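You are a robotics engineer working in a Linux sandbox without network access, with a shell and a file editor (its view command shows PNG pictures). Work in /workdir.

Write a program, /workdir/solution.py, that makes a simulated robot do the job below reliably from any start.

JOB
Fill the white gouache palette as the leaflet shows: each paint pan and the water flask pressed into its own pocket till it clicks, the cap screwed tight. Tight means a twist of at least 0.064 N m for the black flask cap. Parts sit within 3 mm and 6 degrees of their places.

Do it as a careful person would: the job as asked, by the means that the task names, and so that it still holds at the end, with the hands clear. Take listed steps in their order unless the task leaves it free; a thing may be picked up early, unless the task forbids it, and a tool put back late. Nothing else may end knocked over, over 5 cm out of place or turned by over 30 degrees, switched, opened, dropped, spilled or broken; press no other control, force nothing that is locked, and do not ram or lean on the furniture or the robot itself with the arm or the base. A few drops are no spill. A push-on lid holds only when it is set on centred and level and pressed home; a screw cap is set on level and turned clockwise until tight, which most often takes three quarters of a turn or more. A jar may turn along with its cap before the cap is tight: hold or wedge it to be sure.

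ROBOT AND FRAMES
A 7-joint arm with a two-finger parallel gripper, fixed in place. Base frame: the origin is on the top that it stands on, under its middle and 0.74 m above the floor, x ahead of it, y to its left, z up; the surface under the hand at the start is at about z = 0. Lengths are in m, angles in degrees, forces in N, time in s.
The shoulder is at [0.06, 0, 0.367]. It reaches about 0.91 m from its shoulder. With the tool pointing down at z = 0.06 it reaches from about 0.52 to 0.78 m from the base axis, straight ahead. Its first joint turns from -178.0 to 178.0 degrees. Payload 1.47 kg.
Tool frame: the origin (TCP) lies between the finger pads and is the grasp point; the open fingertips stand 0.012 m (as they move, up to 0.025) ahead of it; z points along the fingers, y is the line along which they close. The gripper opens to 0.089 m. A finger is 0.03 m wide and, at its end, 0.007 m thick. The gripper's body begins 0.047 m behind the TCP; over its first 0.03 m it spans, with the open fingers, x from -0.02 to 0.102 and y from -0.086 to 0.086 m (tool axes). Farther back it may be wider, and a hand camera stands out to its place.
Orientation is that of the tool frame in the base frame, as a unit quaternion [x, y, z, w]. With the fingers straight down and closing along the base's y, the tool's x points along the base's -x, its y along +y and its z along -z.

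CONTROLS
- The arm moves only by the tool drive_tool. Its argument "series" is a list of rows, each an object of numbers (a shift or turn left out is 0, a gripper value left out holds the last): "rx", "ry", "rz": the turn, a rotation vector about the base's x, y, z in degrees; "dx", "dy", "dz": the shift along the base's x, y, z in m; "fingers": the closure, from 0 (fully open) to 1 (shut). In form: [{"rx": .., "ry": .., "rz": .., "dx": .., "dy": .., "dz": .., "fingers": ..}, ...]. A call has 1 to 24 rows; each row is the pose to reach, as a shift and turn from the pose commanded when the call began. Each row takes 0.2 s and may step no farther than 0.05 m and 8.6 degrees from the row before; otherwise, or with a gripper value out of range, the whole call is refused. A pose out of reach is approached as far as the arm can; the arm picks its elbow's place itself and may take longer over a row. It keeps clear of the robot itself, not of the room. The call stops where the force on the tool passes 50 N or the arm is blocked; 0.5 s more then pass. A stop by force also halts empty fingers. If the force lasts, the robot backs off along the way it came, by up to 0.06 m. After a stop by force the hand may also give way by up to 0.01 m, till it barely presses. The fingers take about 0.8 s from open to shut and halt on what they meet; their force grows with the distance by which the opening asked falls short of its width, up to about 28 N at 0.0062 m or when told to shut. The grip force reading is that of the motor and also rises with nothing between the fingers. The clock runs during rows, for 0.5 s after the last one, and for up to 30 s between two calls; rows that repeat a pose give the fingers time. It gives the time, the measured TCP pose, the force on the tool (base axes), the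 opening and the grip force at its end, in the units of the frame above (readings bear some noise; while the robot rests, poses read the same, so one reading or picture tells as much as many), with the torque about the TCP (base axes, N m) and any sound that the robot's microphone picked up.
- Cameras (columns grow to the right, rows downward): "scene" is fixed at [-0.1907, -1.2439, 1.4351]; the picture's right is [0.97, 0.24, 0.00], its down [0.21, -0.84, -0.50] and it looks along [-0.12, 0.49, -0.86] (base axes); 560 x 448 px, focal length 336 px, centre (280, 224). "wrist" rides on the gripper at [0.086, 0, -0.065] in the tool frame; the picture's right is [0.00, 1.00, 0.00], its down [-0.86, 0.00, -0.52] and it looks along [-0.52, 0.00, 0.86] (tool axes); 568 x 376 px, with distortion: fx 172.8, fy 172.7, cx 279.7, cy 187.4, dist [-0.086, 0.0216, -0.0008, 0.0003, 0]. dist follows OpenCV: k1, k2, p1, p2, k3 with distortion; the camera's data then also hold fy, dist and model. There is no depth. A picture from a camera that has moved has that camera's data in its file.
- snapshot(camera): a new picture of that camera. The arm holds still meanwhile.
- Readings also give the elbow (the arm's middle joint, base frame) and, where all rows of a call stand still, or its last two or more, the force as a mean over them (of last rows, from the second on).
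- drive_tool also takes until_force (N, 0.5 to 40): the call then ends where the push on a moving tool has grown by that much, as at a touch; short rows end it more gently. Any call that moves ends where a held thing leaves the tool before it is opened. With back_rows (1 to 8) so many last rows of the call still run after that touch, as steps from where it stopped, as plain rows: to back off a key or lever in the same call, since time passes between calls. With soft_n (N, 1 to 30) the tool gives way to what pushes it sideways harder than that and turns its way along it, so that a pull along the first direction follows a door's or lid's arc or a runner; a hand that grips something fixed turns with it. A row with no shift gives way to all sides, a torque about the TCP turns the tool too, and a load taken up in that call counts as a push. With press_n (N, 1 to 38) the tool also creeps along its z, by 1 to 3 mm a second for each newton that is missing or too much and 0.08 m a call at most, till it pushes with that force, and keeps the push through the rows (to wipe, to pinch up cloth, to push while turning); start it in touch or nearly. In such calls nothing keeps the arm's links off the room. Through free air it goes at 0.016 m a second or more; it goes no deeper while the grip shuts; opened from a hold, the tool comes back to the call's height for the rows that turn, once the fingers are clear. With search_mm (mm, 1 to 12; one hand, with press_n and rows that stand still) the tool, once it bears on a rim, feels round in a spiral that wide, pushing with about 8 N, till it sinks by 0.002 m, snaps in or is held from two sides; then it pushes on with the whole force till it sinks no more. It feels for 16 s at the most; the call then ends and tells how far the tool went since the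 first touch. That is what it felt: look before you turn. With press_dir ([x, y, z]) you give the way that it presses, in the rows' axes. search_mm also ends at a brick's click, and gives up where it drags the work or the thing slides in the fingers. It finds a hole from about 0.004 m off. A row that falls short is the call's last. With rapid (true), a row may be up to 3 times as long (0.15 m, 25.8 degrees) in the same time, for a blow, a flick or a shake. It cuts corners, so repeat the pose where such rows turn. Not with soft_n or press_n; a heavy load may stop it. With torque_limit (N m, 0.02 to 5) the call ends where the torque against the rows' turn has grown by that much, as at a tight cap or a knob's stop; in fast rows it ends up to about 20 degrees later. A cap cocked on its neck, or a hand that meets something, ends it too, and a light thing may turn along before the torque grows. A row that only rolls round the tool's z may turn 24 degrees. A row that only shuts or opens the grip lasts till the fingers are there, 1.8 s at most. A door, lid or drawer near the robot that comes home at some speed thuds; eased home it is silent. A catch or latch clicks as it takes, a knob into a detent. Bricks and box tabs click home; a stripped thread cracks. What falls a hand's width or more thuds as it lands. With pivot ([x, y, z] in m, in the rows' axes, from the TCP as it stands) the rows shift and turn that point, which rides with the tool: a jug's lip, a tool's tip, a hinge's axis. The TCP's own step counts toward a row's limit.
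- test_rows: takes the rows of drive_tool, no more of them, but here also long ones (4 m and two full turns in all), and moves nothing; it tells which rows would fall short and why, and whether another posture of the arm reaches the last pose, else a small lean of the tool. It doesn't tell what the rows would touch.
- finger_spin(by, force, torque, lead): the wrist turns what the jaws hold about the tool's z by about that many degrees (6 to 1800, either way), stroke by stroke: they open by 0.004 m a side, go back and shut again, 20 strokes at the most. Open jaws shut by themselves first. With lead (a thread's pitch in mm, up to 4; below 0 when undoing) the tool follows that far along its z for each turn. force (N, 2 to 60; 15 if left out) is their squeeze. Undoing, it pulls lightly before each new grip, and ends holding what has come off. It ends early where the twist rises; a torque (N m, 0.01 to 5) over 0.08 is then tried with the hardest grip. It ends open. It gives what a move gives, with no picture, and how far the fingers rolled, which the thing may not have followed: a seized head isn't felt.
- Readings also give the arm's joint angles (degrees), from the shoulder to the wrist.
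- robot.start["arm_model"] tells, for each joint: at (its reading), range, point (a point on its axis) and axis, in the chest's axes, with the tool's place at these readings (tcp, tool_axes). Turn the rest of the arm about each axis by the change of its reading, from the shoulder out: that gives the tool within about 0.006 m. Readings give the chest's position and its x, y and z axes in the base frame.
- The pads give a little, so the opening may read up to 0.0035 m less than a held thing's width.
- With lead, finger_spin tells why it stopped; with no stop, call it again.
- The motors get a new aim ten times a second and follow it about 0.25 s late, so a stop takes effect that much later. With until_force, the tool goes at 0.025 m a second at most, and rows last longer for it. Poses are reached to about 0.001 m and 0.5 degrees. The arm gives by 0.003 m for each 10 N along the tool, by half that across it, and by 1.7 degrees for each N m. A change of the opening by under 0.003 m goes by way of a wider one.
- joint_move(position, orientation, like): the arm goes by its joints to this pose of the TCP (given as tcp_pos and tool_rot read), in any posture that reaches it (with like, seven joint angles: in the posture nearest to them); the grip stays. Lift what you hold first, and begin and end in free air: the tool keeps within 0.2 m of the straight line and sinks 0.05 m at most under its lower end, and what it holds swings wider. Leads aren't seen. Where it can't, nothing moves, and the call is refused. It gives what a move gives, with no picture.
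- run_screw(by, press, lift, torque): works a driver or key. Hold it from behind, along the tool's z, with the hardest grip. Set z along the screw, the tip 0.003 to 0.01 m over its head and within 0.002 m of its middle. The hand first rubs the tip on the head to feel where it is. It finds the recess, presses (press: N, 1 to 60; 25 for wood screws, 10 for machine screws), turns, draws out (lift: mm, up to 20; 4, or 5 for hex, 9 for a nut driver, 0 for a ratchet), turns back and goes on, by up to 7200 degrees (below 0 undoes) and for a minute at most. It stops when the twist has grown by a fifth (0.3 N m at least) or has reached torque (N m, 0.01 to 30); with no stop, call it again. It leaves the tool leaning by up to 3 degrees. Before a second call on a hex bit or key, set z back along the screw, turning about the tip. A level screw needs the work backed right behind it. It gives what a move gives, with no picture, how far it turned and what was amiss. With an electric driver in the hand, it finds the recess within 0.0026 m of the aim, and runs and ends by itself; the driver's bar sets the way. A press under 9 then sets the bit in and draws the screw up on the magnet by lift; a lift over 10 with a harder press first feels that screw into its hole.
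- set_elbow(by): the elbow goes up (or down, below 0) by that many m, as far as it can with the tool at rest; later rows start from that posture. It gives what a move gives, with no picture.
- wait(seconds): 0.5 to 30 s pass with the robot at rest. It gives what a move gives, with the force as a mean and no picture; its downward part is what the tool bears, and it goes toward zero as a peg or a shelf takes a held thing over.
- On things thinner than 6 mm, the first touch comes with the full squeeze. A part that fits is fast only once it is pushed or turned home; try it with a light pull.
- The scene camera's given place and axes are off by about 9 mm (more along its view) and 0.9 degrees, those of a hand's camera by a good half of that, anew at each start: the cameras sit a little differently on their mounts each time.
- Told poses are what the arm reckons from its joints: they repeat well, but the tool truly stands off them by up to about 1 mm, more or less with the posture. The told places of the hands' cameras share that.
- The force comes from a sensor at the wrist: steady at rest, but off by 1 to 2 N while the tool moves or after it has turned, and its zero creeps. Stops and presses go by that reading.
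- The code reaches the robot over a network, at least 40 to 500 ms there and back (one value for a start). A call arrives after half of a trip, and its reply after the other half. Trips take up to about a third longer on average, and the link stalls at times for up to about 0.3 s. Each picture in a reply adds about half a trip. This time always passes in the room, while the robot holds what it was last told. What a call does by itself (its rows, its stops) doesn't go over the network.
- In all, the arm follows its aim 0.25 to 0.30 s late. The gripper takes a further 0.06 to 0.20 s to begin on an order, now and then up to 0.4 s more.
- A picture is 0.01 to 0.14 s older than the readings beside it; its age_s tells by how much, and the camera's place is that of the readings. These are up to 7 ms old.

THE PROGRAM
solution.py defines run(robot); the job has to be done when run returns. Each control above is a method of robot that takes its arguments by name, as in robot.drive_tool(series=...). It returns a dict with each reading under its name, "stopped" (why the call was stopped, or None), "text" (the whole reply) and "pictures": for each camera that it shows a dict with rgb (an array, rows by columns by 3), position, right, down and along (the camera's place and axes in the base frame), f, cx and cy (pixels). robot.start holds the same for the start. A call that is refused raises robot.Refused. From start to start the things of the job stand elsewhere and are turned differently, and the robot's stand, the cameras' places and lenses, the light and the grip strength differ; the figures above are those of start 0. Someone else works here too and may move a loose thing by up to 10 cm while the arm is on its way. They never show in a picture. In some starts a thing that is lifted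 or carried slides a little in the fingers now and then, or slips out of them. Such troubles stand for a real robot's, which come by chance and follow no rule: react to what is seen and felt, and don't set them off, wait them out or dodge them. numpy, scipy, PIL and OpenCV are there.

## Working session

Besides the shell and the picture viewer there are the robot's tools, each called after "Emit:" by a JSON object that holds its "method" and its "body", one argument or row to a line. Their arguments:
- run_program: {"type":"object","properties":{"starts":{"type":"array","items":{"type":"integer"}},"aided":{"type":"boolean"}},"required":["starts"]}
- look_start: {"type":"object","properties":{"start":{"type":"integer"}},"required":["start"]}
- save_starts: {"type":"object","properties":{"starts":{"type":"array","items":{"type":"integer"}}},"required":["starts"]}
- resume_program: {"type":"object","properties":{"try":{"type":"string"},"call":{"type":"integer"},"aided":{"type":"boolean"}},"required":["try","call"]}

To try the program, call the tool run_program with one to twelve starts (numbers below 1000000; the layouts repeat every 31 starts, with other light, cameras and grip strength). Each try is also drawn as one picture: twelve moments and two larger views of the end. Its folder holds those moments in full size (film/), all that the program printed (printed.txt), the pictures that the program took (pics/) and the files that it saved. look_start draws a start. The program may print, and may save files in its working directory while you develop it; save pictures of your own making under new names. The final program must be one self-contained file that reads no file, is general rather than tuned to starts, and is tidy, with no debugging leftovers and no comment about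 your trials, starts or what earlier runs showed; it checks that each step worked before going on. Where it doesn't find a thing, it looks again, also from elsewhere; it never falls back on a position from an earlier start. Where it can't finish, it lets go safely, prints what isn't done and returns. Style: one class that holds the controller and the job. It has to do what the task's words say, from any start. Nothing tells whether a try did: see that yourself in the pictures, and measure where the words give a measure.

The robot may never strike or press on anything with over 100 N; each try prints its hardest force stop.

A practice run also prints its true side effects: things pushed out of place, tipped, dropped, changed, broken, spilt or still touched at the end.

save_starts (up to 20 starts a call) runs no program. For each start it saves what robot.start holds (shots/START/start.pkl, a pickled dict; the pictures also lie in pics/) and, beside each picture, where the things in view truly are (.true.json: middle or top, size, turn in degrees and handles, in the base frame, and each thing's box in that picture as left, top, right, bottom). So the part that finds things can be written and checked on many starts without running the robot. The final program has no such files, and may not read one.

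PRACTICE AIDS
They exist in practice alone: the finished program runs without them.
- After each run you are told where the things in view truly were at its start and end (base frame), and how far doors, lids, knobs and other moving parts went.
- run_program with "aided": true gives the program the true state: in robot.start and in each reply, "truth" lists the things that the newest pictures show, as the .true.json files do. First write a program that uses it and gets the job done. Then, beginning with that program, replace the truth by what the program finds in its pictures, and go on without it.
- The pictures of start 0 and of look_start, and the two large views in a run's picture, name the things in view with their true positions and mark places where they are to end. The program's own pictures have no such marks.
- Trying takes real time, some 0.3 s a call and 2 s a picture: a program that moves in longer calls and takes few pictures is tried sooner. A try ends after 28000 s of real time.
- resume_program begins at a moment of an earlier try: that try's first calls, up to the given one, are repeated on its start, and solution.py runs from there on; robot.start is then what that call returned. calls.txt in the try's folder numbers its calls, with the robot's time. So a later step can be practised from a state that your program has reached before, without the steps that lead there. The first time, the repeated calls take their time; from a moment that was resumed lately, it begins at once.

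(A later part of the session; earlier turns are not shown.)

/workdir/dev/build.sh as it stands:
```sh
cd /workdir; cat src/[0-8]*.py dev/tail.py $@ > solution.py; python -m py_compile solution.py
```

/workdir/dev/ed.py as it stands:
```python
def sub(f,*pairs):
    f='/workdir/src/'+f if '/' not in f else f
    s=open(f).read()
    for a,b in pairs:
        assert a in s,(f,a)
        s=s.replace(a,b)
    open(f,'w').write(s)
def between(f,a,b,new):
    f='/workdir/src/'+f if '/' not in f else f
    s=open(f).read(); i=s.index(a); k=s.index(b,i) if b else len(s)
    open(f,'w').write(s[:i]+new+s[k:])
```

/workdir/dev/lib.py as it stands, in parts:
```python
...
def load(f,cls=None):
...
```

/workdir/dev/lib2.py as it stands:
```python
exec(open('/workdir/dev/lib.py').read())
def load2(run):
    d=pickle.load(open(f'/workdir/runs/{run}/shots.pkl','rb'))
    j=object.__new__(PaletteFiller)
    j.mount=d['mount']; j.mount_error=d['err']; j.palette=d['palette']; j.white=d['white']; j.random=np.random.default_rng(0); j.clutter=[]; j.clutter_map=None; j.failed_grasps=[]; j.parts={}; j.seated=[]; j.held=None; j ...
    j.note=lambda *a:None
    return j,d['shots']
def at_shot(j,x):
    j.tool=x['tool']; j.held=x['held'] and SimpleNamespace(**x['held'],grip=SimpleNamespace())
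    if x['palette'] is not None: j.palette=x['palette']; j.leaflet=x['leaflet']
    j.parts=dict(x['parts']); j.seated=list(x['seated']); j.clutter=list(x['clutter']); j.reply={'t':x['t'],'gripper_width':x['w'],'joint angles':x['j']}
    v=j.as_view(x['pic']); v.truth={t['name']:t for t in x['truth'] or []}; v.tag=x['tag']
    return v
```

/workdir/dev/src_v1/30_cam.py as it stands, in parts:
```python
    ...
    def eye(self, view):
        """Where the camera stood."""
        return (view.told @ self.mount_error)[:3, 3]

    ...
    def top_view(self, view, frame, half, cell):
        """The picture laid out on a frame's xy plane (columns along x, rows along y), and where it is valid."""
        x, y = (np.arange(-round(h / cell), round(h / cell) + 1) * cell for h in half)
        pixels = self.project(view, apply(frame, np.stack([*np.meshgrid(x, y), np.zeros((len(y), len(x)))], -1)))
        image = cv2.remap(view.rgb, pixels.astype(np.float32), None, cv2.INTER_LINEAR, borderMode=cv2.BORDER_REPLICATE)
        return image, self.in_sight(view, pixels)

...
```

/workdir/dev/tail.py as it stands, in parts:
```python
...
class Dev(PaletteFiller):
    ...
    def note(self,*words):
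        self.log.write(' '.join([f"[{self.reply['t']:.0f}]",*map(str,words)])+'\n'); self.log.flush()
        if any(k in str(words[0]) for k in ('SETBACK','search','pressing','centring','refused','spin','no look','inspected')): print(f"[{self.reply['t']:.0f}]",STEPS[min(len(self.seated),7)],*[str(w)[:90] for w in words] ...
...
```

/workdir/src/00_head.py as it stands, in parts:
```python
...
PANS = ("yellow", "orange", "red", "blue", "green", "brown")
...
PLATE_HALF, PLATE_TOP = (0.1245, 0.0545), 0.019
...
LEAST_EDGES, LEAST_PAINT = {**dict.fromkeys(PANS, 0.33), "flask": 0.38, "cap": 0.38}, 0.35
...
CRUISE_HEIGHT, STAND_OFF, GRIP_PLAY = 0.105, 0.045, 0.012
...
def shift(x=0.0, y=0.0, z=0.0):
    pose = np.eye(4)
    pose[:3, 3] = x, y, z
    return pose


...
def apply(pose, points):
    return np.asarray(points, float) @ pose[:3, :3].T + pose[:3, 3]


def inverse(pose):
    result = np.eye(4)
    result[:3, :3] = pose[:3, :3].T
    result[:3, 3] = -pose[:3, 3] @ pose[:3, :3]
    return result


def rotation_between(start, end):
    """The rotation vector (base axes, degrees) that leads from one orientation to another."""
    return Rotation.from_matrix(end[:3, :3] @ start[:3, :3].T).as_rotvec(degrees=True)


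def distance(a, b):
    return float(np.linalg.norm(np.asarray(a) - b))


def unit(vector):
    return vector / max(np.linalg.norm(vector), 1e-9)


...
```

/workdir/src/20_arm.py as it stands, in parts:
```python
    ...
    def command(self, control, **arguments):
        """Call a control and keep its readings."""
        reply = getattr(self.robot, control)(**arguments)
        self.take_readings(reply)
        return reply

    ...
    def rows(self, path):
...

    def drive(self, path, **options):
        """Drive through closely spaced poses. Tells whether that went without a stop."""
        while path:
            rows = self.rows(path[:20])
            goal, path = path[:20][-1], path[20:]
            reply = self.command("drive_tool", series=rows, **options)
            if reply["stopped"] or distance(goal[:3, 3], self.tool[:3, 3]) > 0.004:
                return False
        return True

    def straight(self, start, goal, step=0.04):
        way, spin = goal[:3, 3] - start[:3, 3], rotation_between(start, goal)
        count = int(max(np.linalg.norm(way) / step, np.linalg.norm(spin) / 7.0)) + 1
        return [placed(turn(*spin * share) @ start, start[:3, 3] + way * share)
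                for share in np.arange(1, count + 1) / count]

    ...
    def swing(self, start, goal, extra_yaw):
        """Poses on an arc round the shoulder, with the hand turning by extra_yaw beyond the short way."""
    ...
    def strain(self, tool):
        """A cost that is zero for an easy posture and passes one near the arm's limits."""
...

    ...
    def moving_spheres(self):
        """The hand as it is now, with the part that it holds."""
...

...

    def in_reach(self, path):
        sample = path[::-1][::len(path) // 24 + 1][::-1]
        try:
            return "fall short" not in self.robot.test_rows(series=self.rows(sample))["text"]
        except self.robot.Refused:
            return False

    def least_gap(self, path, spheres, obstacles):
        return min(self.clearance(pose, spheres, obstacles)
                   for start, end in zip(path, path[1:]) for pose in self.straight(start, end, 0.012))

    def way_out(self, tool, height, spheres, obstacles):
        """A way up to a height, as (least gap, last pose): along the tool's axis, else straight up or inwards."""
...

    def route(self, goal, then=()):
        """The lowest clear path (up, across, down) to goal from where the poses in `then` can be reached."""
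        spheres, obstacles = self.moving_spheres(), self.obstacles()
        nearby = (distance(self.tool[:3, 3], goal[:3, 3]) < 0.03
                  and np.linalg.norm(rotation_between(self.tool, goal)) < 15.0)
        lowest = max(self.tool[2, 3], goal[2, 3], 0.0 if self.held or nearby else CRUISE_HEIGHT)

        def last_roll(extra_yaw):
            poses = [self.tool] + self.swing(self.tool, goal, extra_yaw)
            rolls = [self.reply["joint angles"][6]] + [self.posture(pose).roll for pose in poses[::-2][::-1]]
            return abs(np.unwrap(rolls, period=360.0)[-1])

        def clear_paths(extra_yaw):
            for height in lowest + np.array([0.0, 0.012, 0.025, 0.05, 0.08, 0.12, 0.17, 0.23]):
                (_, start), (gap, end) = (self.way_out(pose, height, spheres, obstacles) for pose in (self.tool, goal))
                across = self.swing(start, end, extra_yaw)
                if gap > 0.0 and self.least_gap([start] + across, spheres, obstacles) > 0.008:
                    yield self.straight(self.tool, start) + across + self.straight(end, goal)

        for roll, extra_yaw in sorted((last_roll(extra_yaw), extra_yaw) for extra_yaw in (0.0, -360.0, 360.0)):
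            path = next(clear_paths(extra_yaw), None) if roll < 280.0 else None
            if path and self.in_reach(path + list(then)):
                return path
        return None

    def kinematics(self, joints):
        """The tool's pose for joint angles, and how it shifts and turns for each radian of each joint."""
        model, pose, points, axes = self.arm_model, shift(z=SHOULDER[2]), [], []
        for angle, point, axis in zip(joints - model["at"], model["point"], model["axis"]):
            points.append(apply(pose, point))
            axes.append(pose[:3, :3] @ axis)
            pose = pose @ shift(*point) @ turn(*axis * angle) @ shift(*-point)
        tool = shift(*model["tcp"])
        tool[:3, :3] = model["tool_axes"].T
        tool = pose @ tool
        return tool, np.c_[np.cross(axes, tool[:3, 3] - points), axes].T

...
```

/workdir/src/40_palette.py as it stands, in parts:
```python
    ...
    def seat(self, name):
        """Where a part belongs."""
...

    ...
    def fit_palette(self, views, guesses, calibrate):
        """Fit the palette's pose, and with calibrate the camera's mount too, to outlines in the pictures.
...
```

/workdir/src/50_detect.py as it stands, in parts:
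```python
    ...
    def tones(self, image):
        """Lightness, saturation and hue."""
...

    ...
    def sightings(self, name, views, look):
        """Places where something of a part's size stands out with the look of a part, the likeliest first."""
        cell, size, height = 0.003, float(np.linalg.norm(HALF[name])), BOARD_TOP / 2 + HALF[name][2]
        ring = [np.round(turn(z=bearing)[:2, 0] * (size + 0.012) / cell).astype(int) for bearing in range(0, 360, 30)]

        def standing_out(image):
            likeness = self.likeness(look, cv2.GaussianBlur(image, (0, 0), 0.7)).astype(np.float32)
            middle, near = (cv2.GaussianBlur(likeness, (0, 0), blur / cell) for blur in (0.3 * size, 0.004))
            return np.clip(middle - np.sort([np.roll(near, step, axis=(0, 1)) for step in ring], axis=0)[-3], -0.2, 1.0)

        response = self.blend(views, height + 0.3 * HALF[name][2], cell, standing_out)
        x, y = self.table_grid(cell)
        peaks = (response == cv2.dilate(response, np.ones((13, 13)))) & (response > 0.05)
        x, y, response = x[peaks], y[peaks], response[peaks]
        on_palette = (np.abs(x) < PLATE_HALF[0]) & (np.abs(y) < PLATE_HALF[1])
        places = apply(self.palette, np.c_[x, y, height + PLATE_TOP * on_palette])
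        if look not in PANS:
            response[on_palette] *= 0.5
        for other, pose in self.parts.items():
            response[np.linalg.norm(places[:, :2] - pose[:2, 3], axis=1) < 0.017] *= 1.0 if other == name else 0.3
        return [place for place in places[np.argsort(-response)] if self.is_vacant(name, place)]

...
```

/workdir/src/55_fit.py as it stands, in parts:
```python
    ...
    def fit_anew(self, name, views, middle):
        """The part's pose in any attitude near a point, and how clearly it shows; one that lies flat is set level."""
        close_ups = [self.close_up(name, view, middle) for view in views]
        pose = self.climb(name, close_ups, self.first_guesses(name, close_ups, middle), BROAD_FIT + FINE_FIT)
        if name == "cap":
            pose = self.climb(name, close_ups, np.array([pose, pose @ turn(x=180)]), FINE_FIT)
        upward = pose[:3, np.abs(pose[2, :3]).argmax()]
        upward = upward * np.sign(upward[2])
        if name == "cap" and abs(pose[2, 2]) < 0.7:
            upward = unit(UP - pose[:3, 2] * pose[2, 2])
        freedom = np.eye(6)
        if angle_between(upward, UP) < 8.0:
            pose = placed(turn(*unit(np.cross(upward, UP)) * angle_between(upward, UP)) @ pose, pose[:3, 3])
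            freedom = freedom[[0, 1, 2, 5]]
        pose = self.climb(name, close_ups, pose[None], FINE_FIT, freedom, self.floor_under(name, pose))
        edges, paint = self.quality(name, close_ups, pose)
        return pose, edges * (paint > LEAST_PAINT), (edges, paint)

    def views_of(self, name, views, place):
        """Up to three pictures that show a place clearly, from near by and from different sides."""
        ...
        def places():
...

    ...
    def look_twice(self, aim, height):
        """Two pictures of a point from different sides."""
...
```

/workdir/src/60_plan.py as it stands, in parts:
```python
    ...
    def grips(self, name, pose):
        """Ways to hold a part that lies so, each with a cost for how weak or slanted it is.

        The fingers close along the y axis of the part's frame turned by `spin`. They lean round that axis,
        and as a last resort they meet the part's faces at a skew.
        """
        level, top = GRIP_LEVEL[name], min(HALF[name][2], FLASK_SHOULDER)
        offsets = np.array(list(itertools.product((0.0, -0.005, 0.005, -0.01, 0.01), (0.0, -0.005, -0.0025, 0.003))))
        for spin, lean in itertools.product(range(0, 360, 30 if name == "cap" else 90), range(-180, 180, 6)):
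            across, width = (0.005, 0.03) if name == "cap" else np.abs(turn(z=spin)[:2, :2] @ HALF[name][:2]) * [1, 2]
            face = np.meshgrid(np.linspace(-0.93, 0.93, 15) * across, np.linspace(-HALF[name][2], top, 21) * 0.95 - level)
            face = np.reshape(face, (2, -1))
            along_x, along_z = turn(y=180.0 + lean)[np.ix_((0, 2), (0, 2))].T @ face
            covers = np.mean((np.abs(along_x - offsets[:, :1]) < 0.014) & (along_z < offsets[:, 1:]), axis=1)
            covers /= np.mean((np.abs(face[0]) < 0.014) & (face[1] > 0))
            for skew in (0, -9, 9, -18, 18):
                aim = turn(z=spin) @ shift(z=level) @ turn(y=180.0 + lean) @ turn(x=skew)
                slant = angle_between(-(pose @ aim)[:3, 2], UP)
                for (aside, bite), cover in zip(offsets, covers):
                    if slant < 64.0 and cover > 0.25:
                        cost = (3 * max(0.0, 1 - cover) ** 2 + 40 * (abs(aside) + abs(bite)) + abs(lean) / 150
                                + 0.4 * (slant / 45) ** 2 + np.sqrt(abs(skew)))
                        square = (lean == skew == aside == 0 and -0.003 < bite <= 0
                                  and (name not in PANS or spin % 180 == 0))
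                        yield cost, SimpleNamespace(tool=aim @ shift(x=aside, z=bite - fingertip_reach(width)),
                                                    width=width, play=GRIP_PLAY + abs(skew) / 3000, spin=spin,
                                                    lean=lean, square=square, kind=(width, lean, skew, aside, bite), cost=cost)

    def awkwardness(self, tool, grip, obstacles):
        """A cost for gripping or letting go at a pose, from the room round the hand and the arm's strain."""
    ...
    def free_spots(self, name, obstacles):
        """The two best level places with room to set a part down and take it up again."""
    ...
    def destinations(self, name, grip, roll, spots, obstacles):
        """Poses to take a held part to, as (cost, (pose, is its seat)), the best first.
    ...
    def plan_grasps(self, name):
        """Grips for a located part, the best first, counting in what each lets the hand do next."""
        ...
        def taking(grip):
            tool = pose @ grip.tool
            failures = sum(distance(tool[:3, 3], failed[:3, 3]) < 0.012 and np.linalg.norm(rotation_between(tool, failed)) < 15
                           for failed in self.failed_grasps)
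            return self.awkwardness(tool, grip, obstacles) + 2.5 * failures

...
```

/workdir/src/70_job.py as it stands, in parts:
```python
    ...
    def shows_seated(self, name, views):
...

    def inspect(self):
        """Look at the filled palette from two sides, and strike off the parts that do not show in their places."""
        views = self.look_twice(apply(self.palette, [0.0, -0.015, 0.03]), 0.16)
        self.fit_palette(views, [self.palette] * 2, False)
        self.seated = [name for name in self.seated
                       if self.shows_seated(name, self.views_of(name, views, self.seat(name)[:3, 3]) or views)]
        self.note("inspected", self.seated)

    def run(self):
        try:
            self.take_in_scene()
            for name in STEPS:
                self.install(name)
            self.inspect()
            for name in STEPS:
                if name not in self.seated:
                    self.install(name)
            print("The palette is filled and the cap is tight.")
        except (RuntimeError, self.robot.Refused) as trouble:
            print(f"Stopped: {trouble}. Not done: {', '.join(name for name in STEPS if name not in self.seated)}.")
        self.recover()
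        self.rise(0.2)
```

```bash
cd /workdir; grep -v "shift\|TRUE\|lined\|palette fit" runs/031_start24/log.txt | cut -c1-130 | head -120
```

```text
[326] yellow
[326] searching for yellow
[392]    fit yellow 1 [0.42 0.02] [-369.  234.   27.] 54
[392]    fit yellow 3 [0.29 0.06] [-378.   38.   13.] 96
[392]    fit yellow 3 [0.63 0.07] [  60. -211.    7.] 180
[392]    fit yellow 1 [0.46 0.  ] [495. 137.  16.] 110
[392] searching for yellow
[461]    fit yellow 3 [0.63 0.52] [  60. -211.    7.] 180
[471]    fit yellow 2 [0.64 0.42] [  60. -211.    7.] 180
[485]   grip 17.48 spin 270 kind [0.02, 150.0, 0.0, 0.0, -0.005] square False
[487]    near yellow 0.74 0.98
[506]   to spot [-210.  -30.   25.] 90
[509]   set down [-0.0001 -0.0003 -0.0005] [-0.3, -0.5, 1.5]
[512] yellow
[520]    fit blue 2 [0.7  0.99] [-222.   79.   16.] 0
[520]    fit yellow 2 [0.74 0.97] [-210.  -31.   25.] 90
[529]   grip 7.2 spin 90 kind [0.02, 60.0, 0.0, 0.0, -0.0025] square False
[531]    near yellow 0.74 0.92
[542]   to spot [  90. -180.   13.] 24
[544]   set down [-0.      0.     -0.0019] [0.1, 0.3, 0.4]
[547] yellow
[559]    fit yellow 2 [0.69 0.98] [  90. -180.    7.] 0
[563]   grip 0.37 spin 180 kind [0.032, 0.0, 0.0, 0.0, 0.0] square True
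[564]    near yellow 0.79 0.99
[574]   to seat [-100.  -22.   26.] 0
[574]   in hand 3.1 -1.4 1.01 [0.68 0.97]
[580]   lowered [ 0.1 -0.1 -0.3] [0.1, 0.8, 0.8]
[583]    near yellow 0.69 0.99
[583]   at yellow [-0.3 -0.2  0. ] [0.  0.  0.5]
[583]   pressing again yellow
[594]   heard snap
[595] flask
[601]    fit flask 2 [0.68 1.  ] [ 21. 106.  35.] 0
[607]   grip 0.33 spin 270 kind [0.04, 0.0, 0.0, 0.0, 0.0] square True
[609]    near flask 0.61 1.0
[619]   to seat [92.  0. 45.] 0
[619]   in hand 2.0 -1.9 1.09 [0.42 1.  ]
[626]   heard snap
[626]   lowered [ 0.9 -0.5  1.7] [0.5, -0.6, 0.4]
[630]    near flask 0.49 1.0
[630]   at flask [ 0.5 -0.   0. ] [0. 0. 1.]
[630] cap
[642]    fit cap 2 [0.74 1.  ] [ -28. -208.    8.] 180
[663]   grip 18.01 spin 120 kind [0.03, -120.0, 0.0, 0.01, -0.0025] square False
[665]    near cap 0.78 1.0
[670] SETBACK the grip missed it
[674] cap
[688]    fit cap 2 [0.7 1. ] [ -16. -192.    8.] 180
[705]   grip 17.9 spin 120 kind [0.03, -120.0, 0.0, 0.01, -0.0025] square False
[707]    near cap 0.78 1.0
[719]   stopped drive_tool stopped in row 17: the held thing left the tool; the commanded pose is now the measured one
[719] SETBACK the arm was stopped (stopped in row 17: the held thing left the tool; the commanded pose is now the measured one)
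[723] cap
[735]    fit cap 2 [0.14 0.  ] [  54. -223.   35.] 76
[735]    fit cap 1 [0.71 1.  ] [ 111. -276.    8.] 180
[742]    fit cap 2 [0.7 1. ] [ 111. -276.    8.] 180
[763] centring the arm True [-139.8, 117.3, 95.2, 117.0, -96.2, 87.0, -175.1]
[789] centring the arm True [-71.1, 69.3, -88.5, 81.5, 87.8, 143.6, 175.3]
[805] SETBACK row 1 steps farther than a row can; nothing moved
[808] cap
[825]    fit cap 2 [0.74 1.  ] [ 110. -276.    8.] 180
[849] centring the arm True [-38.9, 39.6, -38.8, 121.8, 86.1, 74.2, 175.2]
[868] centring the arm True [-39.6, 44.4, -55.5, 120.3, 81.9, 93.1, 175.3]
[886] centring the arm True [-37.2, 48.8, -60.0, 119.4, 84.3, 98.0, 175.4]
[892] SETBACK there is no clear way for the arm
[894] cap
[902]    fit cap 2 [0.76 1.  ] [ 111. -276.    8.] 180
[921]   grip 17.87 spin 60 kind [0.03, -120.0, 0.0, 0.01, -0.0025] square False
[923]    near cap 0.78 1.0
[938]   to spot [ -30. -210.   15.] 90
[941]   set down [-0.0008  0.0008  0.0006] [-0.4, 0.1, 0.9]
[944] cap
[952]    fit cap 2 [0.58 1.  ] [ -34. -213.   15.] 90
[964]   grip 7.73 spin 270 kind [0.03, -54.0, 0.0, 0.0, -0.0025] square False
[966]    near cap 0.77 1.0
[977]   to spot [  90. -180.   13.] 24
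[980]   set down [-0.001  -0.0006 -0.0011] [-0.6, -0.2, 0.7]
[983] cap
[993]    fit cap 2 [0.76 1.  ] [  89. -183.    8.] 0
[999]   grip 0.29 spin 300 kind [0.03, 0.0, 0.0, 0.0, 0.0] square True
[1000]    near cap 0.76 1.0
[1010]   to seat [92.  0. 67.] 0
[1010]   in hand 1.2 -2.2 1.15 [0.46 1.  ]
[1018]   heard pop
[1018]   lowered [ 0.2 -0.4 -1.5] [-0.1, 0.0, 0.8]
[1076]   stopped finger_spin the twist at the wrist rose to the torque asked for
[1076]   spin [0.1 0.1 0.6] 708.0 the twist at the wrist rose to the torque asked for
[1079]    near cap 0.75 1.0
[1079]   at cap [-0.6  0.4  0. ] [ 0.   0.  -6.6]
[1079]   pressing again flask
[1091]   heard snap
[1100]    near yellow 0.63 0.98
[1100]   at yellow [-0.3  0.2  0. ] [ 0.   0.  -0.4]
[1100]    near flask 0.23 0.62
[1100]    near cap 0.75 1.0
[1100]   at cap [ 1.2 -0.7  0. ] [ 0.   0.  -7.5]
[1100] inspected ['yellow', 'cap']
```

```bash
cd /workdir; cat > dev/t_track.py <<'E'
exec(open('/workdir/dev/lib2.py').read())
import os
D=[]
for p in sys.argv[1:]:
  for f in sorted(glob.glob(f'/workdir/runs/{p}*/shots.pkl')):
    d=pickle.load(open(f,'rb')); D+=[(d['arm_model'],)+x for x in d['drives']]
j=object.__new__(PaletteFiller)
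def track(j0,path,W,damp=1e-4):
    q=np.array(j0,float); T=[]
    for goal in path:
        for _ in range(3):
            tool,J=j.kinematics(q)
            e=np.r_[goal[:3,3]-tool[:3,3],np.radians(rotation_between(tool,goal))]
            q=q+np.degrees(W*(J.T@np.linalg.solve(J*W@J.T+damp*np.eye(6),e)))
        T.append(q)
    return np.array(T)
for W in ([1,1,1,1,1,1,1],[1,1,0.3,1,1,1,1],[1,1,1,1,3,3,3],[1,1,1,1,.4,.4,.4]):
    E=[]
    for am,j0,t0,path,j1,ok in D:
        j.arm_model=am; T=track(j0,path,np.array(W,float))
        if ok: E.append(np.abs(T[-1]-j1)[[2,4,6]])
        if W[2]==1 and W[6]==1 and (not ok or E[-1].max()>15): print(ok,len(path),np.round(j0).astype(int),np.round(j1).astype(int),T[-1].round().astype(int),np.abs(T).max(axis=0)[[2,4,6]].round())
    print(W,len(E),np.percentile(E,[50,90,100],axis=0).round(1).tolist())
E
python dev/t_track.py 031
```

```text
False 18 [-116   59   49  137   44   24 -151] [ 14  38 -38 131  13  17 -86] [ 23  51 -45 121  10  28 -81] [ 54.  46. 149.]
False 64 [-44  36 -15 110  15  36 -54] [-140  117   95  117  -96   87 -175] [-145  106   64  119  -62   35 -428] [ 71.  62. 433.]
False 59 [-73   5   4 114  -1  60   0] [-71  69 -88  82  88 144 175] [-64  44  -6 117  88  63 201] [ 28.  88. 215.]
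False 40 [-41  34   1 110  -1  36 100] [-39  40 -39 122  86  74 175] [-75  45   6 117  82  57 202] [  8.  82. 205.]
False 52 [-61  17  -1 129   0  34   0] [-40  44 -56 120  82  93 175] [-64  45  -6 117  87  64 201] [ 18.  87. 206.]
False 52 [-63  15  -4 132   2  33  -1] [-37  49 -60 119  84  98 175] [-64  45  -7 117  87  64 201] [ 19.  87. 206.]
[1, 1, 1, 1, 1, 1, 1] 65 [[0.5, 0.6, 0.4], [1.4, 1.3, 1.0], [1.9, 4.7, 3.6]]
[1, 1, 0.3, 1, 1, 1, 1] 65 [[4.0, 3.0, 2.2], [12.2, 10.0, 7.2], [30.7, 92.2, 61.9]]
[1, 1, 1, 1, 3, 3, 3] 65 [[3.8, 3.2, 2.0], [15.2, 10.9, 7.9], [53.3, 101.2, 66.0]]
[1, 1, 1, 1, 0.4, 0.4, 0.4] 65 [[3.4, 3.4, 2.0], [12.3, 19.2, 12.7], [27.7, 56.2, 40.6]]
```

```bash
cd /workdir; python - <<'E'
exec(open('/workdir/dev/ed.py').read())
between('20_arm.py','    def drive(self, path','    def straight(','''    def drive(self, path, **options):
        """Drive through closely spaced poses. Tells whether the arm got through without a stop."""
        while path:
            path = self.straight(self.tool, path[0]) + path[1:]
            leg, path = path[:20], path[20:]
            reply = self.command("drive_tool", series=self.rows(leg), **options)
            if reply["stopped"] or not is_near(self.tool, leg[-1], 0.004, 3.0):
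                return False
        return True

''')
between('20_arm.py','    def in_reach(','    def least_gap(','''    def can_follow(self, path):
        """Whether the arm, moving its joints as little as it can, gets along a path elbow up and within its ranges."""
        joints, (lowest, highest) = np.array(self.reply["joint angles"]), self.arm_model["range"].T
        for goal in path:
            for _ in range(3):
                tool, jacobian = self.kinematics(joints)
                error = np.r_[goal[:3, 3] - tool[:3, 3], np.radians(rotation_between(tool, goal))]
                joints = joints + np.degrees(np.linalg.solve(jacobian @ jacobian.T + 1e-4 * np.eye(6), error) @ jacobian)
            if (not is_near(tool, goal, 0.002, 1.0) or (joints < lowest + 2).any() or (joints > highest - 2).any()
                    or abs(joints[2]) > 70.0):
                return False
        return True

    def in_reach(self, path):
        """Whether the robot itself takes a path to be in its reach."""
        sample = path[::-1][::len(path) // 24 + 1][::-1]
        try:
            return "fall short" not in self.robot.test_rows(series=self.rows(sample))["text"]
        except self.robot.Refused:
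            return False

''')
between('20_arm.py','    def route(','    def kinematics(','''    def route(self, goal, then=()):
        """The lowest clear path (up, across, down) to goal from where the poses in `then` can be reached."""
        spheres, obstacles = self.moving_spheres(), self.obstacles()
        stays_low = self.held or is_near(self.tool, goal, 0.03, 15.0)
        lowest = max(self.tool[2, 3], goal[2, 3], 0.0 if stays_low else CRUISE_HEIGHT)
        onward = [pose for ends in zip([goal, *then], then) for pose in self.straight(*ends)]
        for extra_yaw in (0.0, -360.0, 360.0):
            for height in lowest + np.array([0.0, 0.012, 0.025, 0.05, 0.08, 0.12, 0.17, 0.23]):
                (_, start), (gap, end) = (self.way_out(pose, height, spheres, obstacles) for pose in (self.tool, goal))
                across = self.swing(start, end, extra_yaw)
                if gap > 0.0 and self.least_gap([start] + across, spheres, obstacles) > 0.008:
                    path = self.straight(self.tool, start) + across + self.straight(end, goal)
                    if self.can_follow(path + onward) and self.in_reach(path + onward):
                        return path
                    break
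        return None

''')
sub('00_head.py',('def unit(vector):','''def is_near(pose, other, metres, degrees):
    return distance(pose[:3, 3], other[:3, 3]) < metres and np.linalg.norm(rotation_between(pose, other)) < degrees


def unit(vector):'''))
sub('60_plan.py',('''            failures = sum(distance(tool[:3, 3], failed[:3, 3]) < 0.012 and np.linalg.norm(rotation_between(tool, failed)) < 15
                           for failed in self.failed_grasps)
''','''            failures = sum(is_near(tool, failed, 0.012, 15.0) for failed in self.failed_grasps)
'''),("cost = (3 * max(0.0, 1 - cover) ** 2","cost = ((8 if name == \"cap\" else 3) * max(0.0, 1 - cover) ** 2"))
sub('50_detect.py',("        on_palette = (np.abs(x) < PLATE_HALF[0]) & (np.abs(y) < PLATE_HALF[1])\n","        on_palette = (np.abs(x) < PLATE_HALF[0]) & (np.abs(y) < PLATE_HALF[1])\n"))
sub('55_fit.py',('''        return pose, edges * (paint > LEAST_PAINT), (edges, paint)
''','''        is_plain = paint > LEAST_PAINT or (name in PANS and edges > 0.5 and self.shows_underside(views, pose))
        return pose, edges * is_plain, (edges, paint)

    def shows_underside(self, views, pose):
        """Whether a pan at a pose beside the white palette turns its white underside up."""
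        patches = [self.top_view(view, pose @ shift(z=-0.007), (0.005, 0.01), 0.005)[0] for view in views]
        light, saturation, _ = self.tones(np.mean(patches, axis=(0, 1, 2)))
        beside = (np.abs(apply(inverse(self.palette), pose[:3, 3])[:2]) > PLATE_HALF).any()
        return pose[2, 2] < -0.8 and light > 0.7 and saturation < 0.2 and beside
'''))
between('70_job.py','    def inspect(self):','    def run(self','''    def inspect(self):
        """Look at the filled palette from two sides, and strike off the parts that do not show in their places.

        The cap hides the flask, and vouches for it.
        """
        views = self.look_twice(apply(self.palette, [0.0, -0.015, 0.03]), 0.16)
        self.fit_palette(views, [self.palette] * 2, False)
        self.seated = [name for name in self.seated if name == "flask"
                       or self.shows_seated(name, self.views_of(name, views, self.seat(name)[:3, 3]) or views)]
        self.note("inspected", len(self.seated))

''')
E
cat > dev/t_cap.py <<'E'
exec(open('/workdir/dev/lib2.py').read())
for run,t in (('031_start24',665),('031_start24',923),('024_start16',447),('024_start1',370),('031_start24',966)):
    j,S=load2(run); x=[s for s in S if s['t']<=t+0.6][-1]; v=at_shot(j,x)
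    print(run,t,x['tag'])
    for c,g in itertools.islice(j.plan_grasps('cap'),0,3): print('  ',round(c,2),g.spin,np.round(g.kind,4).tolist())
E
python dev/t_cap.py
```

```text
031_start24 665 pick_up
   20.26 120 [0.03, -120.0, 0.0, 0.01, 0.0]
   20.54 240 [0.03, -120.0, 0.0, 0.01, 0.0]
   20.67 90 [0.03, -120.0, 0.0, 0.01, 0.0]
031_start24 923 pick_up
   20.22 60 [0.03, -120.0, 0.0, 0.01, 0.0]
   20.25 150 [0.03, -120.0, 0.0, 0.01, 0.0]
   20.6 90 [0.03, -120.0, 0.0, 0.01, 0.0]
024_start16 447 pick_up
   6.27 120 [0.03, 36.0, 0.0, 0.01, -0.0025]
   6.3 150 [0.03, 36.0, 0.0, 0.01, 0.0]
   6.33 150 [0.03, 36.0, 0.0, 0.01, -0.0025]
024_start1 370 pick_up
   5.02 300 [0.03, -12.0, 0.0, 0.0, -0.0025]
   5.6 300 [0.03, -18.0, 0.0, -0.005, -0.0025]
   5.82 300 [0.03, -12.0, 0.0, 0.005, -0.0025]
031_start24 966 pick_up
   7.89 270 [0.03, -66.0, 0.0, 0.0, 0.0]
   8.0 270 [0.03, -60.0, 0.0, 0.0, 0.0]
   8.1 90 [0.03, 66.0, 0.0, 0.0, 0.0]
```

```bash
cd /workdir; cat > dev/t_cap2.py <<'E'
exec(open('/workdir/dev/lib2.py').read())
j,S=load2('031_start24'); x=[s for s in S if s['t']<=665.6][-1]; v=at_shot(j,x)
pose=j.parts['cap']; ob=j.obstacles(skip='cap'); spots=j.free_spots('cap',ob); out=[]
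for c,g in j.grips('cap',pose):
    if g.spin!=120 or g.kind[2] or g.kind[4]<0: continue
    a=j.awkwardness(pose@g.tool,g,ob)
    if np.isfinite(a): out.append((c+a,c,a,g))
for lean in sorted({o[3].lean for o in out}):
    if abs(lean)>156: continue
    best=min(((o[0]+next(j.destinations('cap',o[3],0,spots,ob),(np.inf,))[0],)+o for o in out if o[3].lean==lean),key=lambda r:r[0])
    print(lean,np.round(best[:4],1),best[4].kind[3:],round(j.strain(pose@best[4].tool),1))
E
python dev/t_cap2.py
```

```text
-156 [inf 5.1 2.5 2.6] (np.float64(0.0), np.float64(0.0)) 0.7
-150 [inf 7.3 2.5 4.7] (np.float64(0.0), np.float64(0.0)) 0.8
-144 [inf 5.5 2.8 2.8] (np.float64(0.005), np.float64(0.0)) 0.9
-138 [inf 6.7 2.8 3.9] (np.float64(0.005), np.float64(0.0)) 1.0
-132 [inf 8.  2.8 5.2] (np.float64(0.005), np.float64(0.0)) 1.1
-126 [22.3  9.6  2.9  6.7] (np.float64(0.005), np.float64(0.0)) 1.2
-120 [20.1  6.5  3.9  2.7] (np.float64(0.01), np.float64(0.0)) 1.3
144 [inf 4.  2.8 1.3] (np.float64(-0.005), np.float64(0.0)) 0.0
150 [23.4  5.7  2.5  3.2] (np.float64(0.0), np.float64(0.0)) 0.0
156 [21.9  6.9  2.7  4.3] (np.float64(0.005), np.float64(0.0)) 0.0
```

```bash
cd /workdir; sh dev/build.sh
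```

```text
(no output)
```

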